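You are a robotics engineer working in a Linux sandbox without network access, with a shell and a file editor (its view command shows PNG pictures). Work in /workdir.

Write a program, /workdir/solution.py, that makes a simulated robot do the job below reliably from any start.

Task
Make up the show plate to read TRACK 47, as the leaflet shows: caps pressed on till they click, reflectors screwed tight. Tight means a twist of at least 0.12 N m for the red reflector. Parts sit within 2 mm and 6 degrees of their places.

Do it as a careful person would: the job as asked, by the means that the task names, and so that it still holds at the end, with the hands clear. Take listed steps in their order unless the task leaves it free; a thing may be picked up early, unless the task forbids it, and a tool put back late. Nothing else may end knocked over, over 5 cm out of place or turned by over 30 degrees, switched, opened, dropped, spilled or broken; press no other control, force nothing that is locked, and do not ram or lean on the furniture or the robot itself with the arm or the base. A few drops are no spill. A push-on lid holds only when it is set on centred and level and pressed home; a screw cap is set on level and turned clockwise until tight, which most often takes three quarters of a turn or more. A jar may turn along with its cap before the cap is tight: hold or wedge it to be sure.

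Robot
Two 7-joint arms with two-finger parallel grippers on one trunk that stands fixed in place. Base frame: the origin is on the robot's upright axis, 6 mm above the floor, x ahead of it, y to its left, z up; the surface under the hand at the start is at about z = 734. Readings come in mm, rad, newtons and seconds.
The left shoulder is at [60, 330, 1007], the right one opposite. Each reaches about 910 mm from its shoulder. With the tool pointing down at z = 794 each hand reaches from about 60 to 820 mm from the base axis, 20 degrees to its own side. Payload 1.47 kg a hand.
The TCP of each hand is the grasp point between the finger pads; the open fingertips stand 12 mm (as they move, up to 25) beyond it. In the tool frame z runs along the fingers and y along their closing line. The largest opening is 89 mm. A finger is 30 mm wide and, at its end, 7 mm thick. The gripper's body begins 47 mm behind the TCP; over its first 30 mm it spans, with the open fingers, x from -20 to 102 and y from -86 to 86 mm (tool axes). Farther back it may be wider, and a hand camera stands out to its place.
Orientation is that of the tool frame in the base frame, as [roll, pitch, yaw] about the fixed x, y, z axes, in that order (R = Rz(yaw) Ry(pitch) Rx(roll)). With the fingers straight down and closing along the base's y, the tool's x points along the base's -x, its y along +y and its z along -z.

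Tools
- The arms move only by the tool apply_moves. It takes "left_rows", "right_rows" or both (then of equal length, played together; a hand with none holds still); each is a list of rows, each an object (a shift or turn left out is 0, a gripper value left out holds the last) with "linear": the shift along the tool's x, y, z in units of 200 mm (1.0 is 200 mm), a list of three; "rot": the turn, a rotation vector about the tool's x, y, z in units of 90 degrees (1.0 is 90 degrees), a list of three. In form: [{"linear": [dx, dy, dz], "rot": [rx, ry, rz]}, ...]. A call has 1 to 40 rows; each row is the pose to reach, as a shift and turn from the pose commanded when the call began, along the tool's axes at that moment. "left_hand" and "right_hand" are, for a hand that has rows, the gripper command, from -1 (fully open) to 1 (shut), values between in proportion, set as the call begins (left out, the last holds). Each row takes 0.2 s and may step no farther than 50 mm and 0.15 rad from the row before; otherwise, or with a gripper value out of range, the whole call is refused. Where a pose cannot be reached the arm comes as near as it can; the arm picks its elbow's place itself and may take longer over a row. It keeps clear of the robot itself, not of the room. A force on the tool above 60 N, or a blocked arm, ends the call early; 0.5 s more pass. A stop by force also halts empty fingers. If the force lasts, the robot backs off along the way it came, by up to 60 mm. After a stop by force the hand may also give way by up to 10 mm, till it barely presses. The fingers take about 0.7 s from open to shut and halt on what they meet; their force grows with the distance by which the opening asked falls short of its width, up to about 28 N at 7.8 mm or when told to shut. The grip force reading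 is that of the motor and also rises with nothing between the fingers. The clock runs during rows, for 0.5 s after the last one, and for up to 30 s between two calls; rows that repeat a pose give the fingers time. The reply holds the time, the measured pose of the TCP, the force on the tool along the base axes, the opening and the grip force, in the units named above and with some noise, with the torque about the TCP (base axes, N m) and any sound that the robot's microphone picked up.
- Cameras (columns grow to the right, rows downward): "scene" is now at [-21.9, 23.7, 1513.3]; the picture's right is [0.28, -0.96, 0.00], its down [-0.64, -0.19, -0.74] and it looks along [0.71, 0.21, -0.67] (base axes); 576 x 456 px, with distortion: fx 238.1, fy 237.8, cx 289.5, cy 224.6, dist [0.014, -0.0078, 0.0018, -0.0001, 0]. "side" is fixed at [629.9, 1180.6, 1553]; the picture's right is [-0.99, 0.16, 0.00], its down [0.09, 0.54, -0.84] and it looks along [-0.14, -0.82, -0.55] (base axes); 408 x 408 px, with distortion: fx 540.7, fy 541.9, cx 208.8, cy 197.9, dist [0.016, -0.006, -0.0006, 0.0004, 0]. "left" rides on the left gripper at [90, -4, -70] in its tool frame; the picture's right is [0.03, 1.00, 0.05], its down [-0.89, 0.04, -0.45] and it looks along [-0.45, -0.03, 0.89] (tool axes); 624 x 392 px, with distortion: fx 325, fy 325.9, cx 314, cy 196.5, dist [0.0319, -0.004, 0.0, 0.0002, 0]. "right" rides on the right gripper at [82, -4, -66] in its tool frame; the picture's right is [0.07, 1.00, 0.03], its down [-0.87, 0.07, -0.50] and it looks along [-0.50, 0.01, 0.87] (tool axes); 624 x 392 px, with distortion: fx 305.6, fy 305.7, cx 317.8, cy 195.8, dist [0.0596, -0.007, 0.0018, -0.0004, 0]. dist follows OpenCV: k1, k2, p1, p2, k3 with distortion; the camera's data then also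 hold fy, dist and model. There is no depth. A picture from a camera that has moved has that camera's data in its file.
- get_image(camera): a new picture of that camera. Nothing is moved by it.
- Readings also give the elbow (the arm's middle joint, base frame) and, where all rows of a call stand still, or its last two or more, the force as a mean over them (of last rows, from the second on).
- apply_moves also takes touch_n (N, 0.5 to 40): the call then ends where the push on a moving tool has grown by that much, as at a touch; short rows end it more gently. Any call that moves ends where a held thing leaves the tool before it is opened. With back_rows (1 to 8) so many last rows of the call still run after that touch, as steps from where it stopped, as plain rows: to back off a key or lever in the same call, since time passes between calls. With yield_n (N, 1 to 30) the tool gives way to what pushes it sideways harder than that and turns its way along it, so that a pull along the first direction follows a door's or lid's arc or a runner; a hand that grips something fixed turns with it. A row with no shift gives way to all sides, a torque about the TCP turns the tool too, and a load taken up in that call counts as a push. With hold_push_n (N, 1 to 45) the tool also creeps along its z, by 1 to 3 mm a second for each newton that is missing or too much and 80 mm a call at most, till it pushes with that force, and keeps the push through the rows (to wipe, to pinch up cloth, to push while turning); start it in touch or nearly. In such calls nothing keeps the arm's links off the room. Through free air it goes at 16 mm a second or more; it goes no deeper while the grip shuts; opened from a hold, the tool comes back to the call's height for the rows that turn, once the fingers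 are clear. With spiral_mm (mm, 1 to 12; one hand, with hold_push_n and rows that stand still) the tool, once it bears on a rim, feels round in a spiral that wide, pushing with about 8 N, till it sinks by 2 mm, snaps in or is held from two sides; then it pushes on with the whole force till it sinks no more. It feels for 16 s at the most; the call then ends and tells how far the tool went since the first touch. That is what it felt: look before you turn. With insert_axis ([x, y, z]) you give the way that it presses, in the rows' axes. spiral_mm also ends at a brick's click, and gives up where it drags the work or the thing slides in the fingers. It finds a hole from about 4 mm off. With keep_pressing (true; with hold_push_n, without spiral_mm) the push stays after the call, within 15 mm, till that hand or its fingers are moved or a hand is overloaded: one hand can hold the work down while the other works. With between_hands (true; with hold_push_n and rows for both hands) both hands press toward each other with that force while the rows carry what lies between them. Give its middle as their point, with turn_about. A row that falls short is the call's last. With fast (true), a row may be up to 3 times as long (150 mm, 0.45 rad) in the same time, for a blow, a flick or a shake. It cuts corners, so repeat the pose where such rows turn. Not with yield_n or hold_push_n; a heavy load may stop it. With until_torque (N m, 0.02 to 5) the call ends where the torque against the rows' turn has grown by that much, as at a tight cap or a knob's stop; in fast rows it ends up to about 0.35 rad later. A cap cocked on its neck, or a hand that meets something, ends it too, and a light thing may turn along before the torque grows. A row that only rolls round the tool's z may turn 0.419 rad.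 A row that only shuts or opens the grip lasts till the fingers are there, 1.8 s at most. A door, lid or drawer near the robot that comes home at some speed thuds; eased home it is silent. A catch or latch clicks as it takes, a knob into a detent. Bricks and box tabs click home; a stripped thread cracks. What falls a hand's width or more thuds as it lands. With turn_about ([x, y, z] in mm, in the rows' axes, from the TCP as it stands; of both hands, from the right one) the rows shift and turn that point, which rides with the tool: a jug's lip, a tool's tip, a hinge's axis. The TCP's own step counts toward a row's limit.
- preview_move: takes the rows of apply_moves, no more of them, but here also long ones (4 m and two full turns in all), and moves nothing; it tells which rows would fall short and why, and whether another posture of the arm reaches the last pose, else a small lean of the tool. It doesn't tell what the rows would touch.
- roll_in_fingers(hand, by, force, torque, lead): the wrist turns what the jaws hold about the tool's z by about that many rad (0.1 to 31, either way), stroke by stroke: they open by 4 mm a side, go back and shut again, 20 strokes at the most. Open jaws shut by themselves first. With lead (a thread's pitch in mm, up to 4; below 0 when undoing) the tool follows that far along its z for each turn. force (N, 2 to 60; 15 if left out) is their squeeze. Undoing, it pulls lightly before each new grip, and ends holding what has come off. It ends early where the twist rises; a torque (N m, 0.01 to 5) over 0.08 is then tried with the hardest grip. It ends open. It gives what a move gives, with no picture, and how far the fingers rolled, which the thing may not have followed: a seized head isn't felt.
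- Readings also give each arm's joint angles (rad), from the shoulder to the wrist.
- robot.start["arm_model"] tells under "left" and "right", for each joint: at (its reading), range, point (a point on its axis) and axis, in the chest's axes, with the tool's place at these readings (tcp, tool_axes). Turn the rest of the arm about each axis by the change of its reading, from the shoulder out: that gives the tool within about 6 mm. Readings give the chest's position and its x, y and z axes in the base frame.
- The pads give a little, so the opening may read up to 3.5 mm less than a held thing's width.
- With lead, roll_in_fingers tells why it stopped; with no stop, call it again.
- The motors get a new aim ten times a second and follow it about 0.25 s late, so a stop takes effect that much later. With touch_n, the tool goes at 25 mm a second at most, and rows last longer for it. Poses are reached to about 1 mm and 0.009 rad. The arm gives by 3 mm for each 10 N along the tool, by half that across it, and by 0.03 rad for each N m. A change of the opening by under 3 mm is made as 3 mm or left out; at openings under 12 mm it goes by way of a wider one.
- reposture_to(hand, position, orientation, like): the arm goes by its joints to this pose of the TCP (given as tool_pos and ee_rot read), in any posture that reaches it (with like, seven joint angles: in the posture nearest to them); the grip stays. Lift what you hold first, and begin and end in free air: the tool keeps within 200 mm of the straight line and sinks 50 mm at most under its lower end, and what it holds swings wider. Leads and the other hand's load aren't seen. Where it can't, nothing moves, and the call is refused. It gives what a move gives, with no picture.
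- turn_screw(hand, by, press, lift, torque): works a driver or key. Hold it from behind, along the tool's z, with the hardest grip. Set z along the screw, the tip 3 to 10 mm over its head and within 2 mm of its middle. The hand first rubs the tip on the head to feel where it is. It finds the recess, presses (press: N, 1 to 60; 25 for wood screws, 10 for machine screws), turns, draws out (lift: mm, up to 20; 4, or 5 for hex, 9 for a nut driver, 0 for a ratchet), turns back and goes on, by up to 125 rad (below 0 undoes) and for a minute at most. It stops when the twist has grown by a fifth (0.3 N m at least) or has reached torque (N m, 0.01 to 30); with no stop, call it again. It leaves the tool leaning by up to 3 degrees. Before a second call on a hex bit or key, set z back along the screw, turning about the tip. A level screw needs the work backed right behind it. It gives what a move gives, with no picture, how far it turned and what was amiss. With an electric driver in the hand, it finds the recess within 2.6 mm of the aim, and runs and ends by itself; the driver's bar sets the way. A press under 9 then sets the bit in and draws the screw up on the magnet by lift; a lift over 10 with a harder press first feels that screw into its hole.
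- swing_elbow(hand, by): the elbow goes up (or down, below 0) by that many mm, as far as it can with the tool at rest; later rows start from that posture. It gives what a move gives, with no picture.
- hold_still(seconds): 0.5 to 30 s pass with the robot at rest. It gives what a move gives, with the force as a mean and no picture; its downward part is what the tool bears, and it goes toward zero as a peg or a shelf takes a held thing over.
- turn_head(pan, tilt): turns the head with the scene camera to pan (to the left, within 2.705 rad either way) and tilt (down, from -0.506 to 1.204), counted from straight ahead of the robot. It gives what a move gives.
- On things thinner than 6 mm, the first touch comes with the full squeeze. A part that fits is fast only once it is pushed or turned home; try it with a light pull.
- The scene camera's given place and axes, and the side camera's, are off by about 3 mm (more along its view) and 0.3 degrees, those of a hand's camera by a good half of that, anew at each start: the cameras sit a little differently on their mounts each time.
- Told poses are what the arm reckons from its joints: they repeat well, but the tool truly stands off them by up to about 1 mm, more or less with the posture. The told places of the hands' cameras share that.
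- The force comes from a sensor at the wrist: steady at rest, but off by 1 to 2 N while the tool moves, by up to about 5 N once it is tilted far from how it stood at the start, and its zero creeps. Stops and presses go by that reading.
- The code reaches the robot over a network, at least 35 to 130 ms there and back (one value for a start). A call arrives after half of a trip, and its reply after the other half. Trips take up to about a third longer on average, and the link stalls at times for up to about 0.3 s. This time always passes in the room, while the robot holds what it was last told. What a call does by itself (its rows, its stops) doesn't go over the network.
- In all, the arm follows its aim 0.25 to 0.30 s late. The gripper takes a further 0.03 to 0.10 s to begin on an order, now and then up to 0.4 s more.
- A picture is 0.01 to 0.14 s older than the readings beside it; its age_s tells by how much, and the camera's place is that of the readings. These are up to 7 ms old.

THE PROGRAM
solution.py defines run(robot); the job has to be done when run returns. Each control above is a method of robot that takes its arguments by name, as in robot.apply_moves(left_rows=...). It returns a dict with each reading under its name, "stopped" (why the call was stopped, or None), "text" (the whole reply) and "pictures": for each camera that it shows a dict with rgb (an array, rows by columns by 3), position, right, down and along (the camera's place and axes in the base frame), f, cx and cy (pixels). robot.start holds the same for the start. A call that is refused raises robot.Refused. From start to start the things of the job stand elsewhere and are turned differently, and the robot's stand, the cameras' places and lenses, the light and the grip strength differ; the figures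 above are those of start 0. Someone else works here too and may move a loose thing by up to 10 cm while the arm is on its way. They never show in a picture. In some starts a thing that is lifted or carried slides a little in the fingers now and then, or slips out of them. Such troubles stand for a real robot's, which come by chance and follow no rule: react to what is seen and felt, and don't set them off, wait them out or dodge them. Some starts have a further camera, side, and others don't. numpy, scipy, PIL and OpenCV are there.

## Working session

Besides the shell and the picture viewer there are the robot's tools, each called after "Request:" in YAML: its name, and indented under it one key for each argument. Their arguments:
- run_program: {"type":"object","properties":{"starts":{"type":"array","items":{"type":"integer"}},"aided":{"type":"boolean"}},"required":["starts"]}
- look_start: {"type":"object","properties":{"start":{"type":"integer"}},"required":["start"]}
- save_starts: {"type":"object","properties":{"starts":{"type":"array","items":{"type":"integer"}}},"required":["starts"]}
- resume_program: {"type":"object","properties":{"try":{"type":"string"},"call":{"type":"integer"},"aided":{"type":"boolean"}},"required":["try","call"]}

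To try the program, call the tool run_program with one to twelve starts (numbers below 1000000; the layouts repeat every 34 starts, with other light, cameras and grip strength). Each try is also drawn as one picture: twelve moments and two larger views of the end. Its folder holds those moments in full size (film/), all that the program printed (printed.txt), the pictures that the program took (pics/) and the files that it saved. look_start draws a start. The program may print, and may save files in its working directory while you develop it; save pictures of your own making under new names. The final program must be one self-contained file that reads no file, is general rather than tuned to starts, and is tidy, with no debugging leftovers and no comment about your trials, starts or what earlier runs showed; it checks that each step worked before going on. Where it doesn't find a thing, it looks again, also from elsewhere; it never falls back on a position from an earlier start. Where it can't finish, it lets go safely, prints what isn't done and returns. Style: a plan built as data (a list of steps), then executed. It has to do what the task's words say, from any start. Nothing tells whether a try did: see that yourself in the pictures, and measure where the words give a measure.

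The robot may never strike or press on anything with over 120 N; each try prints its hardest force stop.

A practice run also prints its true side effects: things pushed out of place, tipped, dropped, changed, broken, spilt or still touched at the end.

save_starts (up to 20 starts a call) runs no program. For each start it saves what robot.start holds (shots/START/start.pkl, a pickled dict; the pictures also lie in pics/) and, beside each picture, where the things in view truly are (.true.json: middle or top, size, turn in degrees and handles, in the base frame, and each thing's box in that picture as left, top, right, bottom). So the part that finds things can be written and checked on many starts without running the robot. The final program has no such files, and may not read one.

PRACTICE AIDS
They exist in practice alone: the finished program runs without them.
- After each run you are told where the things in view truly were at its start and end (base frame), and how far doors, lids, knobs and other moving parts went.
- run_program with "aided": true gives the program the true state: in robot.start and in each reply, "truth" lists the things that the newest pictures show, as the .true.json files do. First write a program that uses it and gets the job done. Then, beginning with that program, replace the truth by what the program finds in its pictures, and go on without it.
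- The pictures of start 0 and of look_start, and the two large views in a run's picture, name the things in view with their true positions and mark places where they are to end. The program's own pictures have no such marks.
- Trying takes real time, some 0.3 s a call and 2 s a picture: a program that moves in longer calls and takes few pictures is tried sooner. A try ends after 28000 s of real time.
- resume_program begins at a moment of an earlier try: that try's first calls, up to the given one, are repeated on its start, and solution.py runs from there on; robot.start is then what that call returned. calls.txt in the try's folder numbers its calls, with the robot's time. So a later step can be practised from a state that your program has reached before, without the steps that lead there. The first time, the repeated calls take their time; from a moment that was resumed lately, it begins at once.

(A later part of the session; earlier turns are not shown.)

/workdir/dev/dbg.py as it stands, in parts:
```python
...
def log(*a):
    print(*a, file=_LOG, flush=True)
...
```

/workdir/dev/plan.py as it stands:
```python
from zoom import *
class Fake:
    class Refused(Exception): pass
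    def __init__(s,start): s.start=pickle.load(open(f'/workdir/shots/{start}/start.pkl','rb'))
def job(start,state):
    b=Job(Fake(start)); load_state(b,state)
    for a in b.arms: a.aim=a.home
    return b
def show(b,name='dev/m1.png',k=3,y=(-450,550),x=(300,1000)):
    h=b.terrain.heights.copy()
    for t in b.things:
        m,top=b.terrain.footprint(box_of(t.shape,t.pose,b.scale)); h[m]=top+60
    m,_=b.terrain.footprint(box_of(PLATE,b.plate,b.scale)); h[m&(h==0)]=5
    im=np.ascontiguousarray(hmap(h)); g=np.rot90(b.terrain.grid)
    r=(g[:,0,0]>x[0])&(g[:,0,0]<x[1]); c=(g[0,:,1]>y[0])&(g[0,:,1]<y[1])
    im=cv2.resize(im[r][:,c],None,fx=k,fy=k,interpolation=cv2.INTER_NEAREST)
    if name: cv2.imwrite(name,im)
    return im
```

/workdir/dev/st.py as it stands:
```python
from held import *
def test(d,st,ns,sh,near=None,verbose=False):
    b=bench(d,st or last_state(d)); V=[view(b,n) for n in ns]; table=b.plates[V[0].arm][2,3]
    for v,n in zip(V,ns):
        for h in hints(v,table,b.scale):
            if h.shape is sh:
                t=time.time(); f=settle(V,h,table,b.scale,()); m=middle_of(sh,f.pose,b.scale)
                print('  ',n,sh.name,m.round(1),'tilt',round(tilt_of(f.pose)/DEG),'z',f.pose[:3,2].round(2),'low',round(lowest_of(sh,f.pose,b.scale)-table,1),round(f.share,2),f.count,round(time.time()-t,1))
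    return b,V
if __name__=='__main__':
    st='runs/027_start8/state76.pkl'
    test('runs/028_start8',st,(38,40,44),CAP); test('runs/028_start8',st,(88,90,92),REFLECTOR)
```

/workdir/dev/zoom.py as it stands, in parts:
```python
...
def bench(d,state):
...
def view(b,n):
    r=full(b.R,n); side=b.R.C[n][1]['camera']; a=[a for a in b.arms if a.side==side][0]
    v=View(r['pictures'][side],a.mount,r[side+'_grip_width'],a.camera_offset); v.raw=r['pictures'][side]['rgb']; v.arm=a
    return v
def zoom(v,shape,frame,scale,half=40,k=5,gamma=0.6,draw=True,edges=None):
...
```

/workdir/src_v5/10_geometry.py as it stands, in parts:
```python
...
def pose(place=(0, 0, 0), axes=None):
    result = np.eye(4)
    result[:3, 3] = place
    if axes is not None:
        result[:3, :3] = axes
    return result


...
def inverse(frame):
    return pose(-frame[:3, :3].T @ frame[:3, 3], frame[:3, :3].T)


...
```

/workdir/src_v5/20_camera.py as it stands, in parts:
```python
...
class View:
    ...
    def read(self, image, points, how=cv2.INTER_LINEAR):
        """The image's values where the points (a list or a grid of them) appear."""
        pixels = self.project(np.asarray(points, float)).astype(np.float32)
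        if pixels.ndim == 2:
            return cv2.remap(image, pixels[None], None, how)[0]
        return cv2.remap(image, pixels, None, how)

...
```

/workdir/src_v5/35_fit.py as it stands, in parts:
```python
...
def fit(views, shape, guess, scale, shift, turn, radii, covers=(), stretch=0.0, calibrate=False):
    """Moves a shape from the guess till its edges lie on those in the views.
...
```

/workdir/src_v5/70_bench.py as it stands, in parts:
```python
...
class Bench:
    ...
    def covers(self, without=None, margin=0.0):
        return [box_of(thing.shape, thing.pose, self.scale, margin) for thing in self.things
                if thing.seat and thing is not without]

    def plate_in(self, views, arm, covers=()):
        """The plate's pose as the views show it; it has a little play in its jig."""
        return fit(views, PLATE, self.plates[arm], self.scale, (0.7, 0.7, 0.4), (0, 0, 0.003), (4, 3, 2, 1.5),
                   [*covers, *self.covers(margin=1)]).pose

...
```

```bash
cd /workdir && cat src/30_kit.py src/60_grips.py
```

```text
# ---------------------------------------------------------------- the kit
# A part's frame sits under its middle; the plate's lies on the table, with x the way it reads.
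# An edge table has a row per point: place, direction, contrast (+1: brighter to the right of
# the direction, seen from above), from where it shows, and the radius of the rod whose outline it is.

ABOVE, BELOW, FACING, AVERTED = range(4)
TIPPED = 45 * DEG

POCKETS = dict(zip("TRACK47", (-89.85, -61.55, -33.25, -4.95, 23.35, 61.55, 89.85)))
POCKET_HALF = (13.55, 25.5)
PLATE_HALF, JIG_HALF = (135.6, 41.2), (158.0, 54.0)
FLOOR, LEDGE, BOSS, CAP_SEAT = 6.1, 9.7, 14.8, 20.3
PIN_X, PIN_Y, PIN_TOP = 78.15, 31.6, 28.2
STUD_X, STUD_TOP, THREAD_PITCH = 120.1, 19.6, 1.0
TIGHT = 0.12

TILE_BODY, TILE_FLANGE, STROKE = 42.6, 3.3, 2.1
TILE_PROFILE = [(TILE_BODY / 2, 9.2), (TILE_BODY / 2, TILE_FLANGE), (24.4, TILE_FLANGE), (24.4, 0)]
FONT = {
    "T": [[(0, 1), (1, 1)], [(0.5, 1), (0.5, 0)]],
    "R": [[(0, 0), (0, 1), (0.72, 1), (1, 0.86), (1, 0.64), (0.72, 0.5), (0, 0.5)], [(0.55, 0.5), (1, 0)]],
    "A": [[(0, 0), (0.42, 1), (0.58, 1), (1, 0)], [(0.14, 0.28), (0.86, 0.28)]],
    "C": [[(1, 0.85), (0.72, 1), (0.28, 1), (0, 0.85), (0, 0.15), (0.28, 0), (0.72, 0), (1, 0.15)]],
    "K": [[(0, 0), (0, 1)], [(1, 1), (0, 0.42)], [(0.32, 0.6), (1, 0)]],
    "4": [[(0.78, 0), (0.78, 1), (0, 0.3), (1, 0.3)]],
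    "7": [[(0, 1), (1, 1), (0.35, 0)]],
    "P": [[(0, 0), (0, 1), (0.72, 1), (1, 0.86), (1, 0.58), (0.72, 0.44), (0, 0.44)]],
    "1": [[(0.2, 0.8), (0.62, 1), (0.62, 0)]],
}


def straight(a, b, contrast, count, when=ABOVE, radius=0.0, trim=1.5):
    a, b = np.array(a, float), np.array(b, float)
    way = (b - a) / norm(b - a)
    return np.array([[*(a + way * s), *way, contrast, when, radius]
                     for s in np.linspace(trim, norm(b - a) - trim, count)])


def circle(middle, radius, contrast, count, when=ABOVE):
    x, y, z = middle
    return np.array([[x + radius * math.cos(a), y + radius * math.sin(a), z,
                      -math.sin(a), math.cos(a), 0, contrast, when, 0]
                     for a in np.arange(count) * 2 * math.pi / count])


def rod(x, y, low, high, radius, contrast, count):
    return np.vstack([straight((x, y, a), (x, y, b), contrast, count, radius=radius, trim=0.5)
                      for a, b in ((low, high), (high, low))])


def drum(low, high, radius, count):
    """The outline of a dark cylinder."""
    return np.vstack([circle((0, 0, low), radius, 1, count, FACING), circle((0, 0, high), radius, 1, count, AVERTED),
                      rod(0, 0, low, high, radius, 1, 8)])


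def wall(a, b, low, high, count, skyline=0):
    """A dark upright face to the right of a-b; from behind, only its skyline may show."""
    edges = [straight((*a, high), (*b, high), -1, count, FACING),
             straight((*a, low), (*b, low), 1, count, FACING)]
    if skyline:
        edges.append(straight((*a, high), (*b, high), skyline, count, AVERTED))
    return np.vstack(edges)


def with_opposite(*edges):
    edges = np.vstack(edges)
    return np.vstack([edges, edges * [-1, -1, 1, -1, -1, 1, 1, 1, 1]])


def oblong(x, y, z, contrast, counts):
    return with_opposite(straight((-x, -y, z), (x, -y, z), contrast, counts[0]),
                         straight((x, -y, z), (x, y, z), contrast, counts[1]))


def bright_face(corners):
    """The outline of a bright face, whose corners run anticlockwise as it is seen."""
    return np.vstack([straight(a, b, -1, 6 + int(0.5 * math.dist(a, b)), radius=0.01, trim=0.7)
                      for a, b in zip(corners, corners[1:] + corners)])


def strokes(sign):
    return [tuple((np.array(end) - 0.5) * (14.75, 30.45) for end in ends)
            for line in FONT[sign] for ends in zip(line, line[1:])]


def stroke_distance(sign, points):
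    return np.min([np.linalg.norm(
        points - a - np.clip((points - a) @ (b - a) / ((b - a) @ (b - a)), 0, 1)[..., None] * (b - a), axis=-1)
        for a, b in strokes(sign)], axis=0)


def tile_edges(sign):
    edges = []
    for z, when in ((9.4, FACING), (10.2, AVERTED)):
        for a, b in strokes(sign) + [ends[::-1] for ends in strokes(sign)]:
            aside = (b - a)[::-1] * (1, -1) * STROKE / norm(b - a)
            edges.append(straight((*(a + aside), z), (*(b + aside), z), 1, 1 + int(norm(b - a)), when, trim=0.5))
            edges.append(circle((*b, z), STROKE, 1, 8, when))
    edges = np.vstack(edges)
    outside = stroke_distance(sign, edges[:, :2] + edges[:, 4:2:-1] * (1, -1)) > STROKE + 0.95
    return np.vstack([np.unique(edges[outside], axis=0), oblong(12.65, 21.3, 9.2, -1, (12, 24))])


def plate_edges():
    (x, y), (half, side) = PLATE_HALF, POCKET_HALF
    end = POCKETS["7"] + half
    edges = [wall((-end, side), (end, side), FLOOR, LEDGE, 30),
             straight((-116, -43.4, 9.2), (116, -43.4, 9.2), 1, 20),
             straight((137.1, -28, 9.2), (137.1, 28, 9.2), 1, 10),
             circle((STUD_X, 0, BOSS), 7.8, -1, 20, FACING), circle((STUD_X, 0, LEDGE), 7.8, 1, 20, FACING),
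             circle((STUD_X, 0, BOSS), 2.9, -1, 16, FACING), circle((STUD_X, 0, STUD_TOP), 2, -1, 16, AVERTED),
             rod(STUD_X, 0, BOSS, STUD_TOP - 1.2, 2.9, -1, 5)]
    for pin in (PIN_Y, -PIN_Y):
        edges += [circle((PIN_X, pin, PIN_TOP), 2, -1, 12, AVERTED), rod(PIN_X, pin, 21, 27, 2.45, -1, 5)]
    for a, b in ((-x, -118), (118, x)):
        edges += [straight((a, -y, LEDGE), (b, -y, LEDGE), 1, 12, AVERTED),
                  straight((a, -y, LEDGE), (b, -y, LEDGE), -1, 6, FACING),
                  straight((a, -42.6, 3.4), (b, -42.6, 3.4), 1, 12, FACING)]
    for a, b in ((-y, -32), (32, y)):
        edges += [straight((x, a, LEDGE), (x, b, LEDGE), 1, 8, AVERTED),
                  straight((x, a, LEDGE), (x, b, LEDGE), -1, 4, FACING),
                  straight((136.45, a, 3.4), (136.45, b, 3.4), 1, 8, FACING)]
    pockets = [wall((middle + way * half, way * 22), (middle + way * half, -way * 22), FLOOR, LEDGE, 10)
               for middle in POCKETS.values() for way in (1, -1)]
    return np.vstack([with_opposite(*edges)] + pockets)


# count: how many the job needs; half: half the width and length; tint: the colour mix that shows
# the edges; period: the turn after which it looks the same (0: any).
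Shape = namedtuple("Shape", "name kind count half height edges tint period")
GREY, BLUE, RED, GREEN = (1 / 3, 1 / 3, 1 / 3), (-0.6, -0.2, 1.0), (1.0, -0.6, -0.4), (0.0, 0.6, 0.4)

PLATE = Shape("plate", "plate", 1, JIG_HALF, LEDGE, plate_edges(), GREY, 2 * math.pi)
TILES = {sign: Shape(f"tile {sign}", "tile", 1, (12.65, 24.4), 10.2, tile_edges(sign), GREY, 2 * math.pi)
         for sign in FONT}
RAIL = Shape("rail", "rail", 2, (103.4, 9.1), 11.1, np.vstack([
    oblong(103.4, 8.85, 11, -1, (60, 10)), with_opposite(circle((PIN_X, 0, 11), 3.3, 1, 24))]), BLUE, math.pi)
CAP = Shape("cap", "cap", 4, (6.6, 6.6), 12.2, np.vstack([
    drum(0, 11, 6.45, 60), circle((0, 0, 0), 2.85, 1, 36, BELOW)]), GREY, 0.0)
REFLECTOR = Shape("reflector", "reflector", 2, (12.1, 12.1), 17.4, np.vstack([
    circle((0, 0, 14.3), 10.7, -1, 60, FACING), circle((0, 0, 15.9), 10.6, -1, 60, AVERTED)]), RED, 0.0)

# How a kind of part looks once it is tipped by one or by two quarter turns.
TIPPED_LOOKS = {
    ("tile", 1): {"edges": bright_face([(-12.65, y * way, z) for way in (1, -1) for y, z in TILE_PROFILE[::way]])},
    ("tile", 2): {"edges": bright_face([(12.65 * x, 24.4 * y, 0) for x, y in ((-1, -1), (-1, 1), (1, 1), (1, -1))])},
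    ("rail", 1): {"edges": np.vstack([
        straight((x * way, 9, 5.5 + 5.35 * way), (103.4 * way, 9, 5.5 + z * way), -1, count, radius=0.01)
        for x, z, count in ((-103.4, 5.35, 60), (103.4, -5.35, 16)) for way in (1, -1)])},
    **dict.fromkeys([("reflector", 1), ("reflector", 2)], {"tint": GREEN, "edges": np.vstack([
        drum(6, 14.7, 12.3, 40), circle((0, 0, 0), 7.6, 1, 40, FACING), rod(0, 0, 0, 3, 7.6, 1, 4),
        circle((0, 0, 0), 2.6, 1, 24, BELOW)])}),
}


def looks_of(shape, frame):
    """The shape with the edges that show as it lies."""
    return shape._replace(**TIPPED_LOOKS.get((shape.kind, round(tilt_of(frame) / (90 * DEG))), {}))


def middle_of(shape, frame, scale):
    return carry(frame, UP * shape.height * scale / 2)


def lowest_of(shape, frame, scale):
    return middle_of(shape, frame, scale)[2] - scale * np.abs(frame[2, :3]) @ (*shape.half, shape.height / 2)


def sits_at(shape, frame, place, slack):
    """Whether a tile or rail at the frame is down in its place, with no corner up on anything."""
    off = inverse(place) @ frame
    return (max(norm(off[:2, 3]), off[2, 3] + np.abs(off[2, :2]) @ shape.half) < slack
            and abs(wrap(yaw_of(off), shape.period)) < 5 * DEG)


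def tipped(shape, scale, tilt):
    """The pose of a part that is tipped about its length and bears on the x-y plane around the origin."""
    frame = pose(axes=spin(tilt * np.eye(3)[np.argmax(shape.half)])) @ pose(-UP * shape.height * scale / 2)
    return shifted(frame, -UP * lowest_of(shape, frame, scale))
# ---------------------------------------------------------------- grips

# hold: the tool's pose in the part's frame; width: the part's between the pads; gap: the opening
# before the fingers shut; cost: how awkward it is; lie: the part's pose over the place where it
# is let go.
Grip = namedtuple("Grip", "hold width gap cost lie")

GRIP_HEIGHT = {"tile": 4.5, "rail": 5.0, "cap": 4.0, "reflector": 8.5}
PITCHES, ROLLS = np.arange(-48, 49, 8) * DEG, np.array([0, -6, 6, -8, 8, -11, 11, -16, 16]) * DEG


def sole(tool, opening):
    """The height of the fingertips' lowest corner."""
    return carry(tool, [(x, side * (opening / 2 + 7), fingertip(opening))
                        for x in (-15, 15) for side in (1, -1)])[:, 2].min()


def make_grip(width, height, yaw, pitch=0.0, roll=0.0, at=(0, 0), slack=14):
    """A grip with the fingertips at a height over a point of the part's x-y plane."""
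    axes, gap = tool_axes(yaw, pitch, roll), width + slack
    corner = math.copysign(max(0.0, 15 - 5.3 / math.tan(2 * abs(pitch) + 1e-6)), pitch)
    hold = pose((*at, 0) - axes @ (corner, 0, fingertip(width) - 2), axes)
    return Grip(shifted(hold, UP * (height - min(sole(hold, width), sole(hold, gap)))), width, gap,
                6 * abs(pitch) + 30 * abs(roll) + 0.02 * norm(at) + max(0, slack - 12), np.eye(4))


def seating_grips(shape, scale):
    """The upright grips with which a part can be put in its place, clear of pins and laid tiles."""
    height = GRIP_HEIGHT[shape.kind] * scale
    if shape.kind == "tile":
        middle = POCKETS[shape.name[-1]] * scale
        past_pin = middle - math.copysign(PIN_X * scale, middle)
        along = math.copysign(20, past_pin) - past_pin if abs(past_pin) < 20 else 3
        return [make_grip(TILE_BODY * scale, height, yaw, at=(along, 0)) for yaw in (0, math.pi)]
    yaws = (0, math.pi) if shape.period else np.arange(24) * 15 * DEG
    return [make_grip(2 * shape.half[1] * scale, height, yaw) for yaw in yaws]


def fetching_grips(shape, scale):
    """All grips, leaning ones too, that will do to move a part to a handier place."""
    if shape.kind == "tile":
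        ways = [(TILE_BODY, GRIP_HEIGHT["tile"], 0, (x, 0), 12) for x in (0, -4, 4, -9, 9)]
        ways += [(2 * shape.half[0], 1.2, 90 * DEG, (0, y), 7) for y in (0, -12, 12)]
        # Jaws that come askew turn the tile into line as they shut.
        ways += [(2 * shape.half[0], 1.2, (90 + skew) * DEG, (0, y), 7 + 0.7 * abs(skew))
                 for skew in (-15, 15, -30, 30) for y in (-6, 6)]
    elif shape.kind == "rail":
        ways = [(2 * shape.half[1], 1.2, 0, (x, 0), 8) for x in (0, -45, 45, -88, 88)]
    else:
        ways = [(2 * shape.half[1], 1.2, yaw, (0, 0), 7) for yaw in np.arange(12) * 15 * DEG]
    return [make_grip(width * scale, height, yaw + flip, pitch, roll, np.multiply(at, scale), slack)
            for width, height, yaw, at, slack in ways for flip in (0, math.pi) for pitch in PITCHES for roll in ROLLS
            if height + abs(roll) * (width + slack / 2 + 7) < shape.height - 3.9]


def righting_grips(shape, scale, frame):
    """Grips that turn back a tipped part, so that it falls upright or at least on its side."""
    width, depth, pads, rests = 2 * shape.half[1] * scale, 2.5, range(-12, 13, 3), (0, 10, 20, 30, 90, 100, 180)
    level = scale * (TILE_FLANGE if shape.kind == "tile" else shape.height) / 2
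    if shape is RAIL:
        width, depth, pads, rests = shape.height * scale, -1.5, [10], [45]
        yaw, tilt, spots = 0, 90 * DEG, (0, -45, 45, -85, 85)
    elif shape.kind == "tile":
        yaw, tilt, spots = 0, math.atan2(-frame[2, 0], frame[2, 2]), (0, -8, 8)
    else:
        yaw, tilt, spots = 90 * DEG, tilt_of(frame), [0]
    for flip, pitch, spot, on_pad, rest in itertools.product((0, math.pi), PITCHES, spots, pads, rests):
        axes = tipped(shape, scale, -tilt)[:3, :3] @ tool_axes(yaw + flip, pitch)
        touch = (on_pad * np.sign(pitch), 0, fingertip(width) - depth)
        hold = pose((spot, 0, level) - axes @ touch, axes)
        lie = tipped(shape, scale, math.copysign(rest * DEG, tilt))
        if sole(tipped(shape, scale, tilt) @ hold, width) > 0.7 and (lie @ hold)[2, 2] < -0.42:
            drop = max(0.0, 0.7 - sole(lie @ hold, width))
            cost = 6 * abs(pitch) + drop + 0.25 * rest + 0.02 * (abs(spot) + abs(on_pad))
            yield Grip(hold, width, width + 12, cost, shifted(lie, UP * drop))
```

```bash
cd /workdir; cat dev/held.py dev/zoom.py | head -90; grep -n "look\b\|image\|get_i" runs/052_start865103/log.txt | sed -n 1,5p; sed -n 1,12p runs/052_start865103/calls.txt
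```

```text
from plan import *
import re
def last_state(d): return sorted(glob.glob(f'{d}/state*.pkl'),key=lambda f:int(f.split('state')[1][:-4] or 0))[-1]
def held_cases(d):
    b=bench(d,last_state(d)); L=open(d+'/log.txt').read().split('\n'); n=None; first=True
    for i,l in enumerate(L):
        if l.startswith(' = take'): first=True; yaw=float(re.search(r'grip \[\s*([-\d.]+)',l).group(1))
        m=re.match(r'   #(\d+) pic',l)
        if m: n=int(m.group(1))
        m=re.match(r'  fit\[held_pose\] (.*) share',l)
        if m and first:
            first=False; sh=SH[m.group(1)]; v=view(b,n)
            g=min(seating_grips(sh,b.scale),key=lambda g:abs(wrap(angles_of(g.hold)[0]-yaw*DEG)))
            tr=[carry(inverse(v.tool),t['centre']) for t in b.R.C[n][2]['truth'] if sh.kind in t['name'] and 'centre' in t]
            yield b,n,v,sh,g,(min(tr,key=norm) if tr else None)
if __name__=='__main__':
  for s in (0,4,9,28):
    for b,n,v,sh,g,tr in held_cases(f'runs/026_start{s}'):
        G=v.tool@inverse(g.hold); out=[]
        for z in (0.5,3):
            f=fit([v],sh,G,b.scale,(3,1.5,z),0.005*bool(sh.period),(7,5,3,2,1.5)); out+=[carry(inverse(v.tool)@f.pose,(0,0,sh.height/2)).round(1),round(f.share,2)]
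        print(s,n,v.arm.side[0],sh.name.ljust(9),*out,'true',None if tr is None else tr.round(1))
from replay import *
def full(R,n):
    r=R.full(n); m=n
    while isinstance(R.C[m][2],str) or 'left_tool_pos' not in R.C[m][2]: m=m-1 if m else len(R.C)-1
    return {**R.C[m][2],**r}
def bench(d,state):
    R=Replay(d); b=Job.__new__(Job); b.robot=R; b.plates={}; b.things=[]; b.scale=1
    b.arms=[]
    for side in ('left','right'):
        a=Arm.__new__(Arm); a.side=side; a.sign=1 if side=='right' else -1; a.camera_offset=np.zeros(6); a.shoulder=np.array([60,-a.sign*330,1007.])
        for n,c in enumerate(R.C):
            if not isinstance(c[2],str) and side in c[2]['pictures']:
                r=full(R,n)
                if r['pictures'][side]['rgb'] is None: continue
                a.reply=r; a.mount=inverse(a.tool)@View(r['pictures'][side],np.eye(4),WIDEST,np.zeros(6)).told; break
        b.arms.append(a)
    load_state(b,state); b.R=R
    return b
def view(b,n):
    r=full(b.R,n); side=b.R.C[n][1]['camera']; a=[a for a in b.arms if a.side==side][0]
    v=View(r['pictures'][side],a.mount,r[side+'_grip_width'],a.camera_offset); v.raw=r['pictures'][side]['rgb']; v.arm=a
    return v
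def zoom(v,shape,frame,scale,half=40,k=5,gamma=0.6,draw=True,edges=None):
    c=np.round(v.project(carry(frame,[(0,0,shape.height/2)]))[0]).astype(int)
    im=cv2.copyMakeBorder(np.ascontiguousarray(v.raw[...,::-1]),200,200,200,200,0)[200+c[1]-half:200+c[1]+half,200+c[0]-half:200+c[0]+half]
    im=cv2.resize(np.uint8(255*(im/255.)**gamma),None,fx=k,fy=k,interpolation=cv2.INTER_CUBIC)
    if draw:
        pts,_,con=edges_in_view(v,shape.edges if edges is None else edges,frame,scale,())
        for p,s in zip(v.project(carry(frame,pts*scale)),con):
            q=((p-c+half+0.5)*k-0.5); cv2.circle(im,(int(round(q[0])),int(round(q[1]))),1,(0,255,0) if s>0 else (0,255,255),-1)
    return np.ascontiguousarray(im[::-1,::-1])
1 2.4 s reposture_to
2 4.4 s reposture_to
3 7.2 s apply_moves
4 7.3 s get_image
5 10.2 s apply_moves
6 10.2 s get_image
7 11.9 s apply_moves
8 12.0 s get_image
9 15.4 s apply_moves
10 15.5 s get_image
11 17.3 s reposture_to
12 18.9 s apply_moves
```

```bash
cd /workdir && grep -n "^==" runs/052_start865103/log.txt; awk '/^== inspect tile/,/^== rail \(0, -31/' runs/052_start865103/log.txt | cut -c1-150 | head -110
```

```text
85:== tile T (-89.85, 0, 6.1) call 78
120:== tile R (-61.55, 0, 6.1) call 101
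217:== tile A (-33.25, 0, 6.1) call 167
258:== tile C (-4.95, 0, 6.1) call 194
319:== tile K (23.35, 0, 6.1) call 238
380:== tile 4 (61.55, 0, 6.1) call 282
417:== tile 7 (89.85, 0, 6.1) call 307
450:== inspect tile call 328
474:== tile R (-61.55, 0, 6.1) call 337
498:== rail (0, 31.6, 9.7) call 350
574:== rail (0, -31.6, 9.7) call 402
633:== inspect rail call 444
646:== cap (-78.15, 31.6, 20.3) call 452
721:== cap (-78.15, -31.6, 20.3) call 495
794:== cap (78.15, 31.6, 20.3) call 552
840:== cap (78.15, -31.6, 20.3) call 587
899:== reflector (-120.1, 0, 14.8) call 631
968:== reflector (120.1, 0, 14.8) call 688
== inspect tile call 328
   #329 536.7 repos l 0  [622.6, -34.3, 809.3] F[0.2, 0.0, 0.0] Tz0.01 w47.5 q3=165.9 
   #330 539.0 apply l 8  [624.6, 94.7, 849.5] F[0.0, -0.1, 0.0] Tz0.01 w47.5 q3=228.0 
   #331 pic
   #332 543.1 apply l 17  [581.4, 78.7, 849.8] F[0.0, 0.1, -0.1] Tz0.0 w47.5 q3=198.0 
   #333 pic
   #334 546.0 apply l 11  [591.1, 48.4, 849.3] F[-0.3, -0.1, -0.1] Tz0.01 w47.5 q3=167.1 
   #335 547.2 repos l 0  [591.7, 49.3, 849.5] F[-0.1, -0.3, 0.3] Tz0.01 w47.5 q3=205.1 
   #336 549.0 apply l 6  [596.2, 34.8, 849.8] F[0.0, 0.0, 0.3] Tz0.01 w47.5 q3=189.9 
   #337 pic
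  fit[plate_in] plate share 0.71/423 d [-0.14 -0.18 -0.01] [0. 0. 0.] at [611.1  64.  739.6] s1.0106 
  fit[lies_right] tile 4 share 0.82/386 d [-0.52 -0.39  0.43] [-0.2 -0.   0. ] at [617.9   3.  746.4] s1.0106 
  fit[plate_in] plate share 0.71/423 d [-0.14 -0.18 -0.01] [0. 0. 0.] at [611.1  64.  739.6] s1.0106 
  fit[lies_right] tile T share 0.95/275 d [-0.53 -0.07  0.29] [-0.4 -0.4  0.2] at [600.9 154.3 746.1] s1.0106 
  fit[plate_in] plate share 0.71/423 d [-0.14 -0.18 -0.01] [0. 0. 0.] at [611.1  64.  739.6] s1.0106 
  fit[lies_right] tile C share 0.93/630 d [-0.24  0.18  0.55] [-0.8 -0.2 -0. ] at [610.6  69.3 746.3] s1.0106 
  fit[plate_in] plate share 0.71/423 d [-0.14 -0.18 -0.01] [0. 0. 0.] at [611.1  64.  739.6] s1.0106 
  fit[lies_right] tile A share 0.95/576 d [ 0.86 -0.43 -0.1 ] [-0.2 -0.4  0. ] at [607.1  96.8 746.2] s1.0106 
  fit[plate_in] plate share 0.71/423 d [-0.14 -0.18 -0.01] [0. 0. 0.] at [611.1  64.  739.6] s1.0106 
  fit[lies_right] tile K share 0.86/633 d [-0.24  0.24  0.44] [-0.6  0.2 -0.3] at [614.   40.9 746.3] s1.0106 
  fit[plate_in] plate share 0.71/423 d [-0.14 -0.18 -0.01] [0. 0. 0.] at [611.1  64.  739.6] s1.0106 
  fit[lies_right] tile 7 share 0.78/185 d [-0.97  0.31  0.22] [-0.2  0.6 -0.2] at [621.2 -25.4 746.3] s1.0106 
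  fit[plate_in] plate share 0.71/423 d [-0.14 -0.18 -0.01] [0. 0. 0.] at [611.1  64.  739.6] s1.0106 
  fit[lies_right] tile R share 0.87/522 d [0.2  2.26 1.91] [ 2.2 -0.3  0.4] at [606.5 125.9 747.6] s1.0106 
== tile R (-61.55, 0, 6.1) call 337
  >look_about [604. 126. 746.]
   #338 556.1 apply l 30  [611.2, 145.4, 889.7] F[-0.2, -0.2, 0.1] Tz0.0 w47.5 q3=281.0 
   #339 pic
   #340 560.3 apply l 17  [585.2, 133.2, 890.4] F[0.3, 0.0, -0.1] Tz0.01 w47.5 q3=264.1 
   #341 pic
   #342 564.4 apply l 17  [596.6, 106.4, 889.8] F[-0.1, -0.1, -0.2] Tz0.01 w47.5 q3=230.1 
   #343 pic
  settle tile R [606.17 126.29 747.51] [  0.    0.  -83.6] low 7.9 share 0.96/699
  settle tile R [606.17 126.29 747.52] [  0.    0.  -83.7] low 7.9 share 0.96/699
  settle tile R [596.68 213.94 743.  ] [-175.    24.3  101.1] low -13.2 share 0.79/192
  settle tile R [596.67 213.91 743.06] [175.3 -24.3 -79.2] low -13.0 share 0.79/192
  settle tile R [606.17 126.29 747.52] [  0.    0.  -83.7] low 7.9 share 0.96/699
 = found [('tile R', '[606.17 126.29 747.51] [  0.    0.  -83.6]')] glimpses []
   #344 573.3 apply l 27 {'left_hand': -0.28} [604.5, 122.4, 809.3] F[-0.2, 0.3, 0.0] Tz0.0 w56.9 q3=270.9 
   #345 574.9 apply l 5 {'touch_n': 2.5} [604.8, 122.9, 788.3] F[0.0, 0.3, 0.2] Tz0.01 w56.9 q3=269.0 
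   #346 578.7 apply l 16 {'touch_n': 2.5} [604.7, 122.9, 773.5] F[-0.1, -0.1, 0.2] Tz0.01 w56.9 q3=266.9 
  gap[mount] tile -0.01
   #347 579.6 apply l 1  [604.9, 122.9, 775.6] F[0.2, -0.1, 0.2] Tz0.01 w56.9 q3=267.1 
   #348 581.0 apply l 3 {'left_hand': -0.08} [604.8, 122.9, 775.6] F[0.1, -0.1, 0.1] Tz0.01 w47.5 q3=267.1 
   #349 582.6 apply l 5  [604.9, 122.3, 810.2] F[-0.1, 0.0, 0.0] Tz0.01 w47.5 q3=267.9 
   #350 pic
  fit[plate_in] plate share 0.97/79 d [ 0.01 -0.14  0.04] [-0.  0.  0.] at [611.2  63.9 739.6] s1.0106 
  fit[lies_right] tile R share 0.69/233 d [-0.66  2.    0.97] [1.6 0.  1.2] at [606.2 126.6 746.7] s1.0106 
== rail (0, 31.6, 9.7) call 350
 = take rail left final [389.37 259.58 739.6 ] [  0.    0.  -80.1] grip [180.  -0.   0.] [ 0.  0. 30.] -> [643.08  67.49 749.37] [ -0.1  -0.1 -83.6]
   #351 586.5 apply l 13 {'left_hand': 0.27} [389.1, 260.0, 810.6] F[0.0, -0.2, -0.1] Tz0.01 w32.8 q3=326.0 
   #352 pic
  sight9 rail 0.92 [ 1.11 -0.42 -0.03] [0. 0. 0.] at [389.1 258.4 739.6]
   #353 587.7 apply l 2  [389.5, 258.7, 810.8] F[-0.1, 0.0, 0.1] Tz0.01 w32.8 q3=326.0 
   #354 590.1 apply l 9 {'touch_n': 2.5} [389.5, 258.5, 769.5] F[-0.1, -0.1, 0.3] Tz0.01 w32.8 q3=318.9 
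   #355 592.2 apply l 14 {'touch_n': 2.5} [389.4, 258.6, 764.0] F[-0.1, 0.1, 0.7] Tz0.01 w32.8 q3=317.9 row 7: touch
   #356 593.2 apply l 2  [389.5, 258.6, 764.0] F[-1.8, 0.7, 5.7] Tz0.01 w32.8 q3=317.9 
  gap[touch_table] rail 0.16
   #357 pic
  sight1 rail 0.87 [-1.02  0.17 -0.08] [ 0.  0. -0.] at [389.1 259.4 739.7]
   #358 594.3 apply l 2  [388.8, 259.5, 769.0] F[-0.2, 0.0, -0.1] Tz0.0 w32.8 q3=319.0 
   #359 595.9 apply l 3 {'left_hand': 0.68} [388.9, 259.5, 769.0] F[-0.4, 0.1, 1.0] Tz0.02 w18.0 q3=319.0 
   #360 597.7 apply l 6  [389.3, 259.2, 811.2] F[0.2, -0.2, -0.6] Tz0.01 w18.0 q3=326.0 
   #361 598.9 repos l 0  [389.2, 259.3, 811.7] F[0.0, -0.2, -0.3] Tz0.01 w18.0 q3=314.0 
   #362 602.6 apply l 15  [642.9, 68.0, 811.4] F[-0.1, -0.2, -0.6] Tz0.01 w18.0 q3=267.9 
   #363 pic
  fit[held_pose] rail share 0.87/82 d [ 0.11 -0.17 -0.22] [0.  0.  0.1] at [642.7  68.  781.4] s1.0106 
  fit[plate_in] plate share 0.61/28 d [-0.17  0.07 -0.02] [0. 0. 0.] at [611.4  64.1 739.6] s1.0106 
   #364 603.9 apply l 3 {'touch_n': 3} [643.0, 67.9, 804.3] F[0.0, -0.1, -0.3] Tz0.01 w18.0 q3=267.1 
   #365 pic
  fit[held_pose] rail share 0.85/82 d [-0.02 -0.   -0.02] [0. 0. 0.] at [642.6  67.8 774.4] s1.0106 
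  fit[plate_in] plate share 0.57/37 d [-0.66 -0.08  0.02] [-0.  0.  0.] at [611.2  64.6 739.6] s1.0106 
   #366 605.2 apply l 3 {'touch_n': 3} [642.5, 68.3, 799.1] F[-0.2, -0.2, -0.5] Tz0.01 w18.0 q3=267.1 
   #367 608.9 apply l 25 {'touch_n': 2.5} [643.4, 68.3, 787.4] F[-0.3, -0.1, 0.9] Tz-0.01 w18.0 q3=266.1 row 15: touch
   #368 609.9 apply l 2  [643.4, 68.3, 787.3] F[-0.4, -0.4, 2.4] Tz0.01 w18.0 q3=266.1 
  gap[insert] rail 8.34
   #369 610.9 apply l 2  [643.1, 68.3, 789.1] F[-0.4, -0.1, -0.4] Tz0.0 w18.0 q3=265.9 
   #370 pic
  fit[held_pose] rail share 0.85/81 d [ 0.05  0.07 -0.02] [-0.   0.  -0.1] at [642.8  68.2 760. ] s1.0106 
   #371 611.8 apply l 1  [642.9, 68.3, 789.6] F[-0.1, -0.2, -0.2] Tz0.01 w18.0 q3=267.0 
   #372 613.6 apply l 15 {'touch_n': 2.5} [643.1, 68.4, 787.7] F[-0.2, -0.1, 0.9] Tz-0.01 w18.0 q3=266.1 row 6: touch
   #373 614.6 apply l 2  [643.2, 68.1, 787.5] F[-0.9, -0.2, 3.1] Tz-0.01 w18.0 q3=264.9 
  gap[insert] rail 8.54
   #374 615.8 apply l 2  [642.7, 68.4, 789.3] F[-0.2, -0.2, -0.6] Tz0.01 w18.0 q3=267.1 
   #375 pic
  fit[held_pose] rail share 0.84/81 d [0.05 0.06 0.01] [-0.   0.  -0.1] at [642.5  68.2 759.8] s1.0106 
   #376 616.7 apply l 1  [642.6, 68.4, 789.5] F[0.2, -1.7, -0.7] Tz0.03 w18.0 q3=267.1 
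   #377 618.4 apply l 15 {'touch_n': 2.5} [642.4, 68.2, 787.7] F[-0.1, -1.8, 0.3] Tz0.02 w18.0 q3=266.0 row 5: touch
   #378 619.4 apply l 2  [642.4, 68.2, 787.7] F[0.4, -2.7, 1.5] Tz0.02 w18.0 q3=265.9 
  gap[insert] rail 8.74
   #379 620.4 apply l 2  [642.1, 68.3, 789.0] F[1.4, -2.9, -0.8] Tz-0.06 w18.0 q3=267.0 
   #380 pic
  fit[held_pose] rail share 0.84/80 d [0.01 0.08 0.01] [ 0.   0.  -0.1] at [642.2  68.3 759.1] s1.0106 
   #381 621.3 apply l 1  [642.6, 68.4, 789.5] F[-0.2, -1.6, -0.3] Tz0.0 w18.0 q3=267.0 
   #382 623.1 apply l 15 {'touch_n': 2.5} [643.3, 68.3, 787.6] F[-0.2, -0.6, 0.8] Tz-0.01 w18.0 q3=266.1 row 6: touch
   #383 624.1 apply l 2  [643.3, 68.3, 787.5] F[-0.4, -0.3, 2.2] Tz0.0 w18.0 q3=266.1 
  gap[insert] rail 8.54
   #384 625.1 apply l 2  [643.2, 68.4, 789.0] F[-0.3, -0.5, -0.2] Tz0.01 w18.0 q3=266.0 
   #385 pic
  fit[held_pose] rail share 0.85/81 d [0.05 0.06 0.  ] [-0.   0.  -0.1] at [642.9  68.4 759.1] s1.0106 
   #386 626.0 apply l 1  [643.7, 68.5, 789.5] F[-1.4, -0.3, -0.1] Tz-0.01 w18.0 q3=266.0 
   #387 627.5 apply l 15 {'touch_n': 2.5} [643.8, 68.3, 787.6] F[-0.1, -0.9, 0.6] Tz-0.01 w18.0 q3=266.1 row 5: touch
   #388 628.6 apply l 2  [643.7, 68.3, 787.6] F[0.8, -2.6, 1.9] Tz0.02 w18.0 q3=265.9 
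  gap[insert] rail 8.64
   #389 629.6 apply l 2  [643.3, 68.5, 790.0] F[-0.2, -1.6, -0.4] Tz0.02 w18.0 q3=267.0 
   #390 pic
  fit[held_pose] rail share 0.84/81 d [ 0.03  0.05 -0.02] [-0.   0.  -0.1] at [643.   68.2 760.3] s1.0106 
   #391 630.5 apply l 1  [642.4, 68.4, 789.7] F[0.2, -0.6, -0.6] Tz0.0 w18.0 q3=266.8 
   #392 632.3 apply l 15 {'touch_n': 2.5} [642.4, 68.1, 787.3] F[0.1, 0.2, 0.3] Tz0.0 w18.0 q3=266.0 row 6: touch
   #393 633.3 apply l 2  [642.4, 68.0, 787.2] F[0.0, -0.1, 1.9] Tz0.02 w18.0 q3=266.0 
```

```bash
cd /workdir && cat > dev/t27.py <<'P'
from st import *
d='runs/052_start865103'
b=bench(d,d+'/state350.pkl')
L=open(d+'/log.txt').read()
print(re.findall(r'#(\d+) pic',L.split('== inspect rail')[1].split('==')[0]))
ims=[]
for ns in ((331,333,337),(339,341,343),[int(x) for x in re.findall(r'#(\d+) pic',L.split('== inspect rail')[1].split('==')[0])]):
    if ns[0]>400: b=bench(d,d+'/state452.pkl')
    V=[view(b,n) for n in ns]; arm=V[0].arm
    for t in b.things:
        if t.seat and t.shape.kind=='tile':
            place=b.plate_in(V,arm)@pose(np.multiply(t.seat,b.scale))
            f=fit(V,t.shape,place,b.scale,1,0.03,(5,3,2,1.5),b.covers(t)); off=inverse(place)@f.pose
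            print(ns,t.shape.name,round(f.share,2),f.count,off[:3,3].round(2),'corner',round(off[2,3]+np.abs(off[2,:2])@t.shape.half,2))
            if t.shape.name=='tile R': ims.append(np.hstack([zoom(v,t.shape,f.pose,b.scale,half=60,k=3,draw=False) for v in V]))
cv2.imwrite('dev/z27.png',np.vstack(ims))
P
python3 dev/t27.py
```

```text
['447', '449', '452']
(331, 333, 337) tile 4 0.82 386 [-0.79 -0.13  0.57] corner 0.65
(331, 333, 337) tile T 0.94 276 [-0.14 -0.04  0.31] corner 0.52
(331, 333, 337) tile C 0.93 630 [-0.29  0.05  0.52] corner 0.9
(331, 333, 337) tile A 0.95 576 [ 0.56 -0.32  0.44] corner 0.61
(331, 333, 337) tile K 0.86 633 [-0.28  0.26  0.5 ] corner 0.8
(331, 333, 337) tile 7 0.77 186 [-0.76 -0.04  0.43] corner 0.64
(331, 333, 337) tile R 0.87 522 [0.2  2.26 1.91] corner 2.91
(339, 341, 343) tile 4 0.79 183 [-1.29 -0.18  0.87] corner 1.36
(339, 341, 343) tile T 0.99 501 [-0.26  0.01  0.51] corner 0.63
(339, 341, 343) tile C 0.86 591 [-0.51  0.06  0.36] corner 0.73
(339, 341, 343) tile A 0.92 579 [ 0.27 -0.36  0.38] corner 0.59
(339, 341, 343) tile K 0.85 426 [-0.95  0.5   1.15] corner 1.3
(339, 341, 343) tile 7 0.84 19 [-0.26 -1.54  0.12] corner 0.4
(339, 341, 343) tile R 0.93 699 [-0.16  2.36  1.97] corner 3.18
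[447, 449, 452] tile 4 0.84 379 [-0.89 -0.02  0.81] corner 0.89
[447, 449, 452] tile T 0.93 234 [0.09 0.13 0.6 ] corner 0.79
[447, 449, 452] tile C 0.93 620 [-0.15  0.59  0.76] corner 0.88
[447, 449, 452] tile A 0.92 576 [ 0.57 -0.03  0.69] corner 0.84
[447, 449, 452] tile K 0.86 621 [-0.28  0.57  0.68] corner 0.79
[447, 449, 452] tile 7 0.82 186 [-0.78 -0.07  0.47] corner 0.57
[447, 449, 452] tile R 0.94 509 [0.31 0.55 0.76] corner 0.98
```

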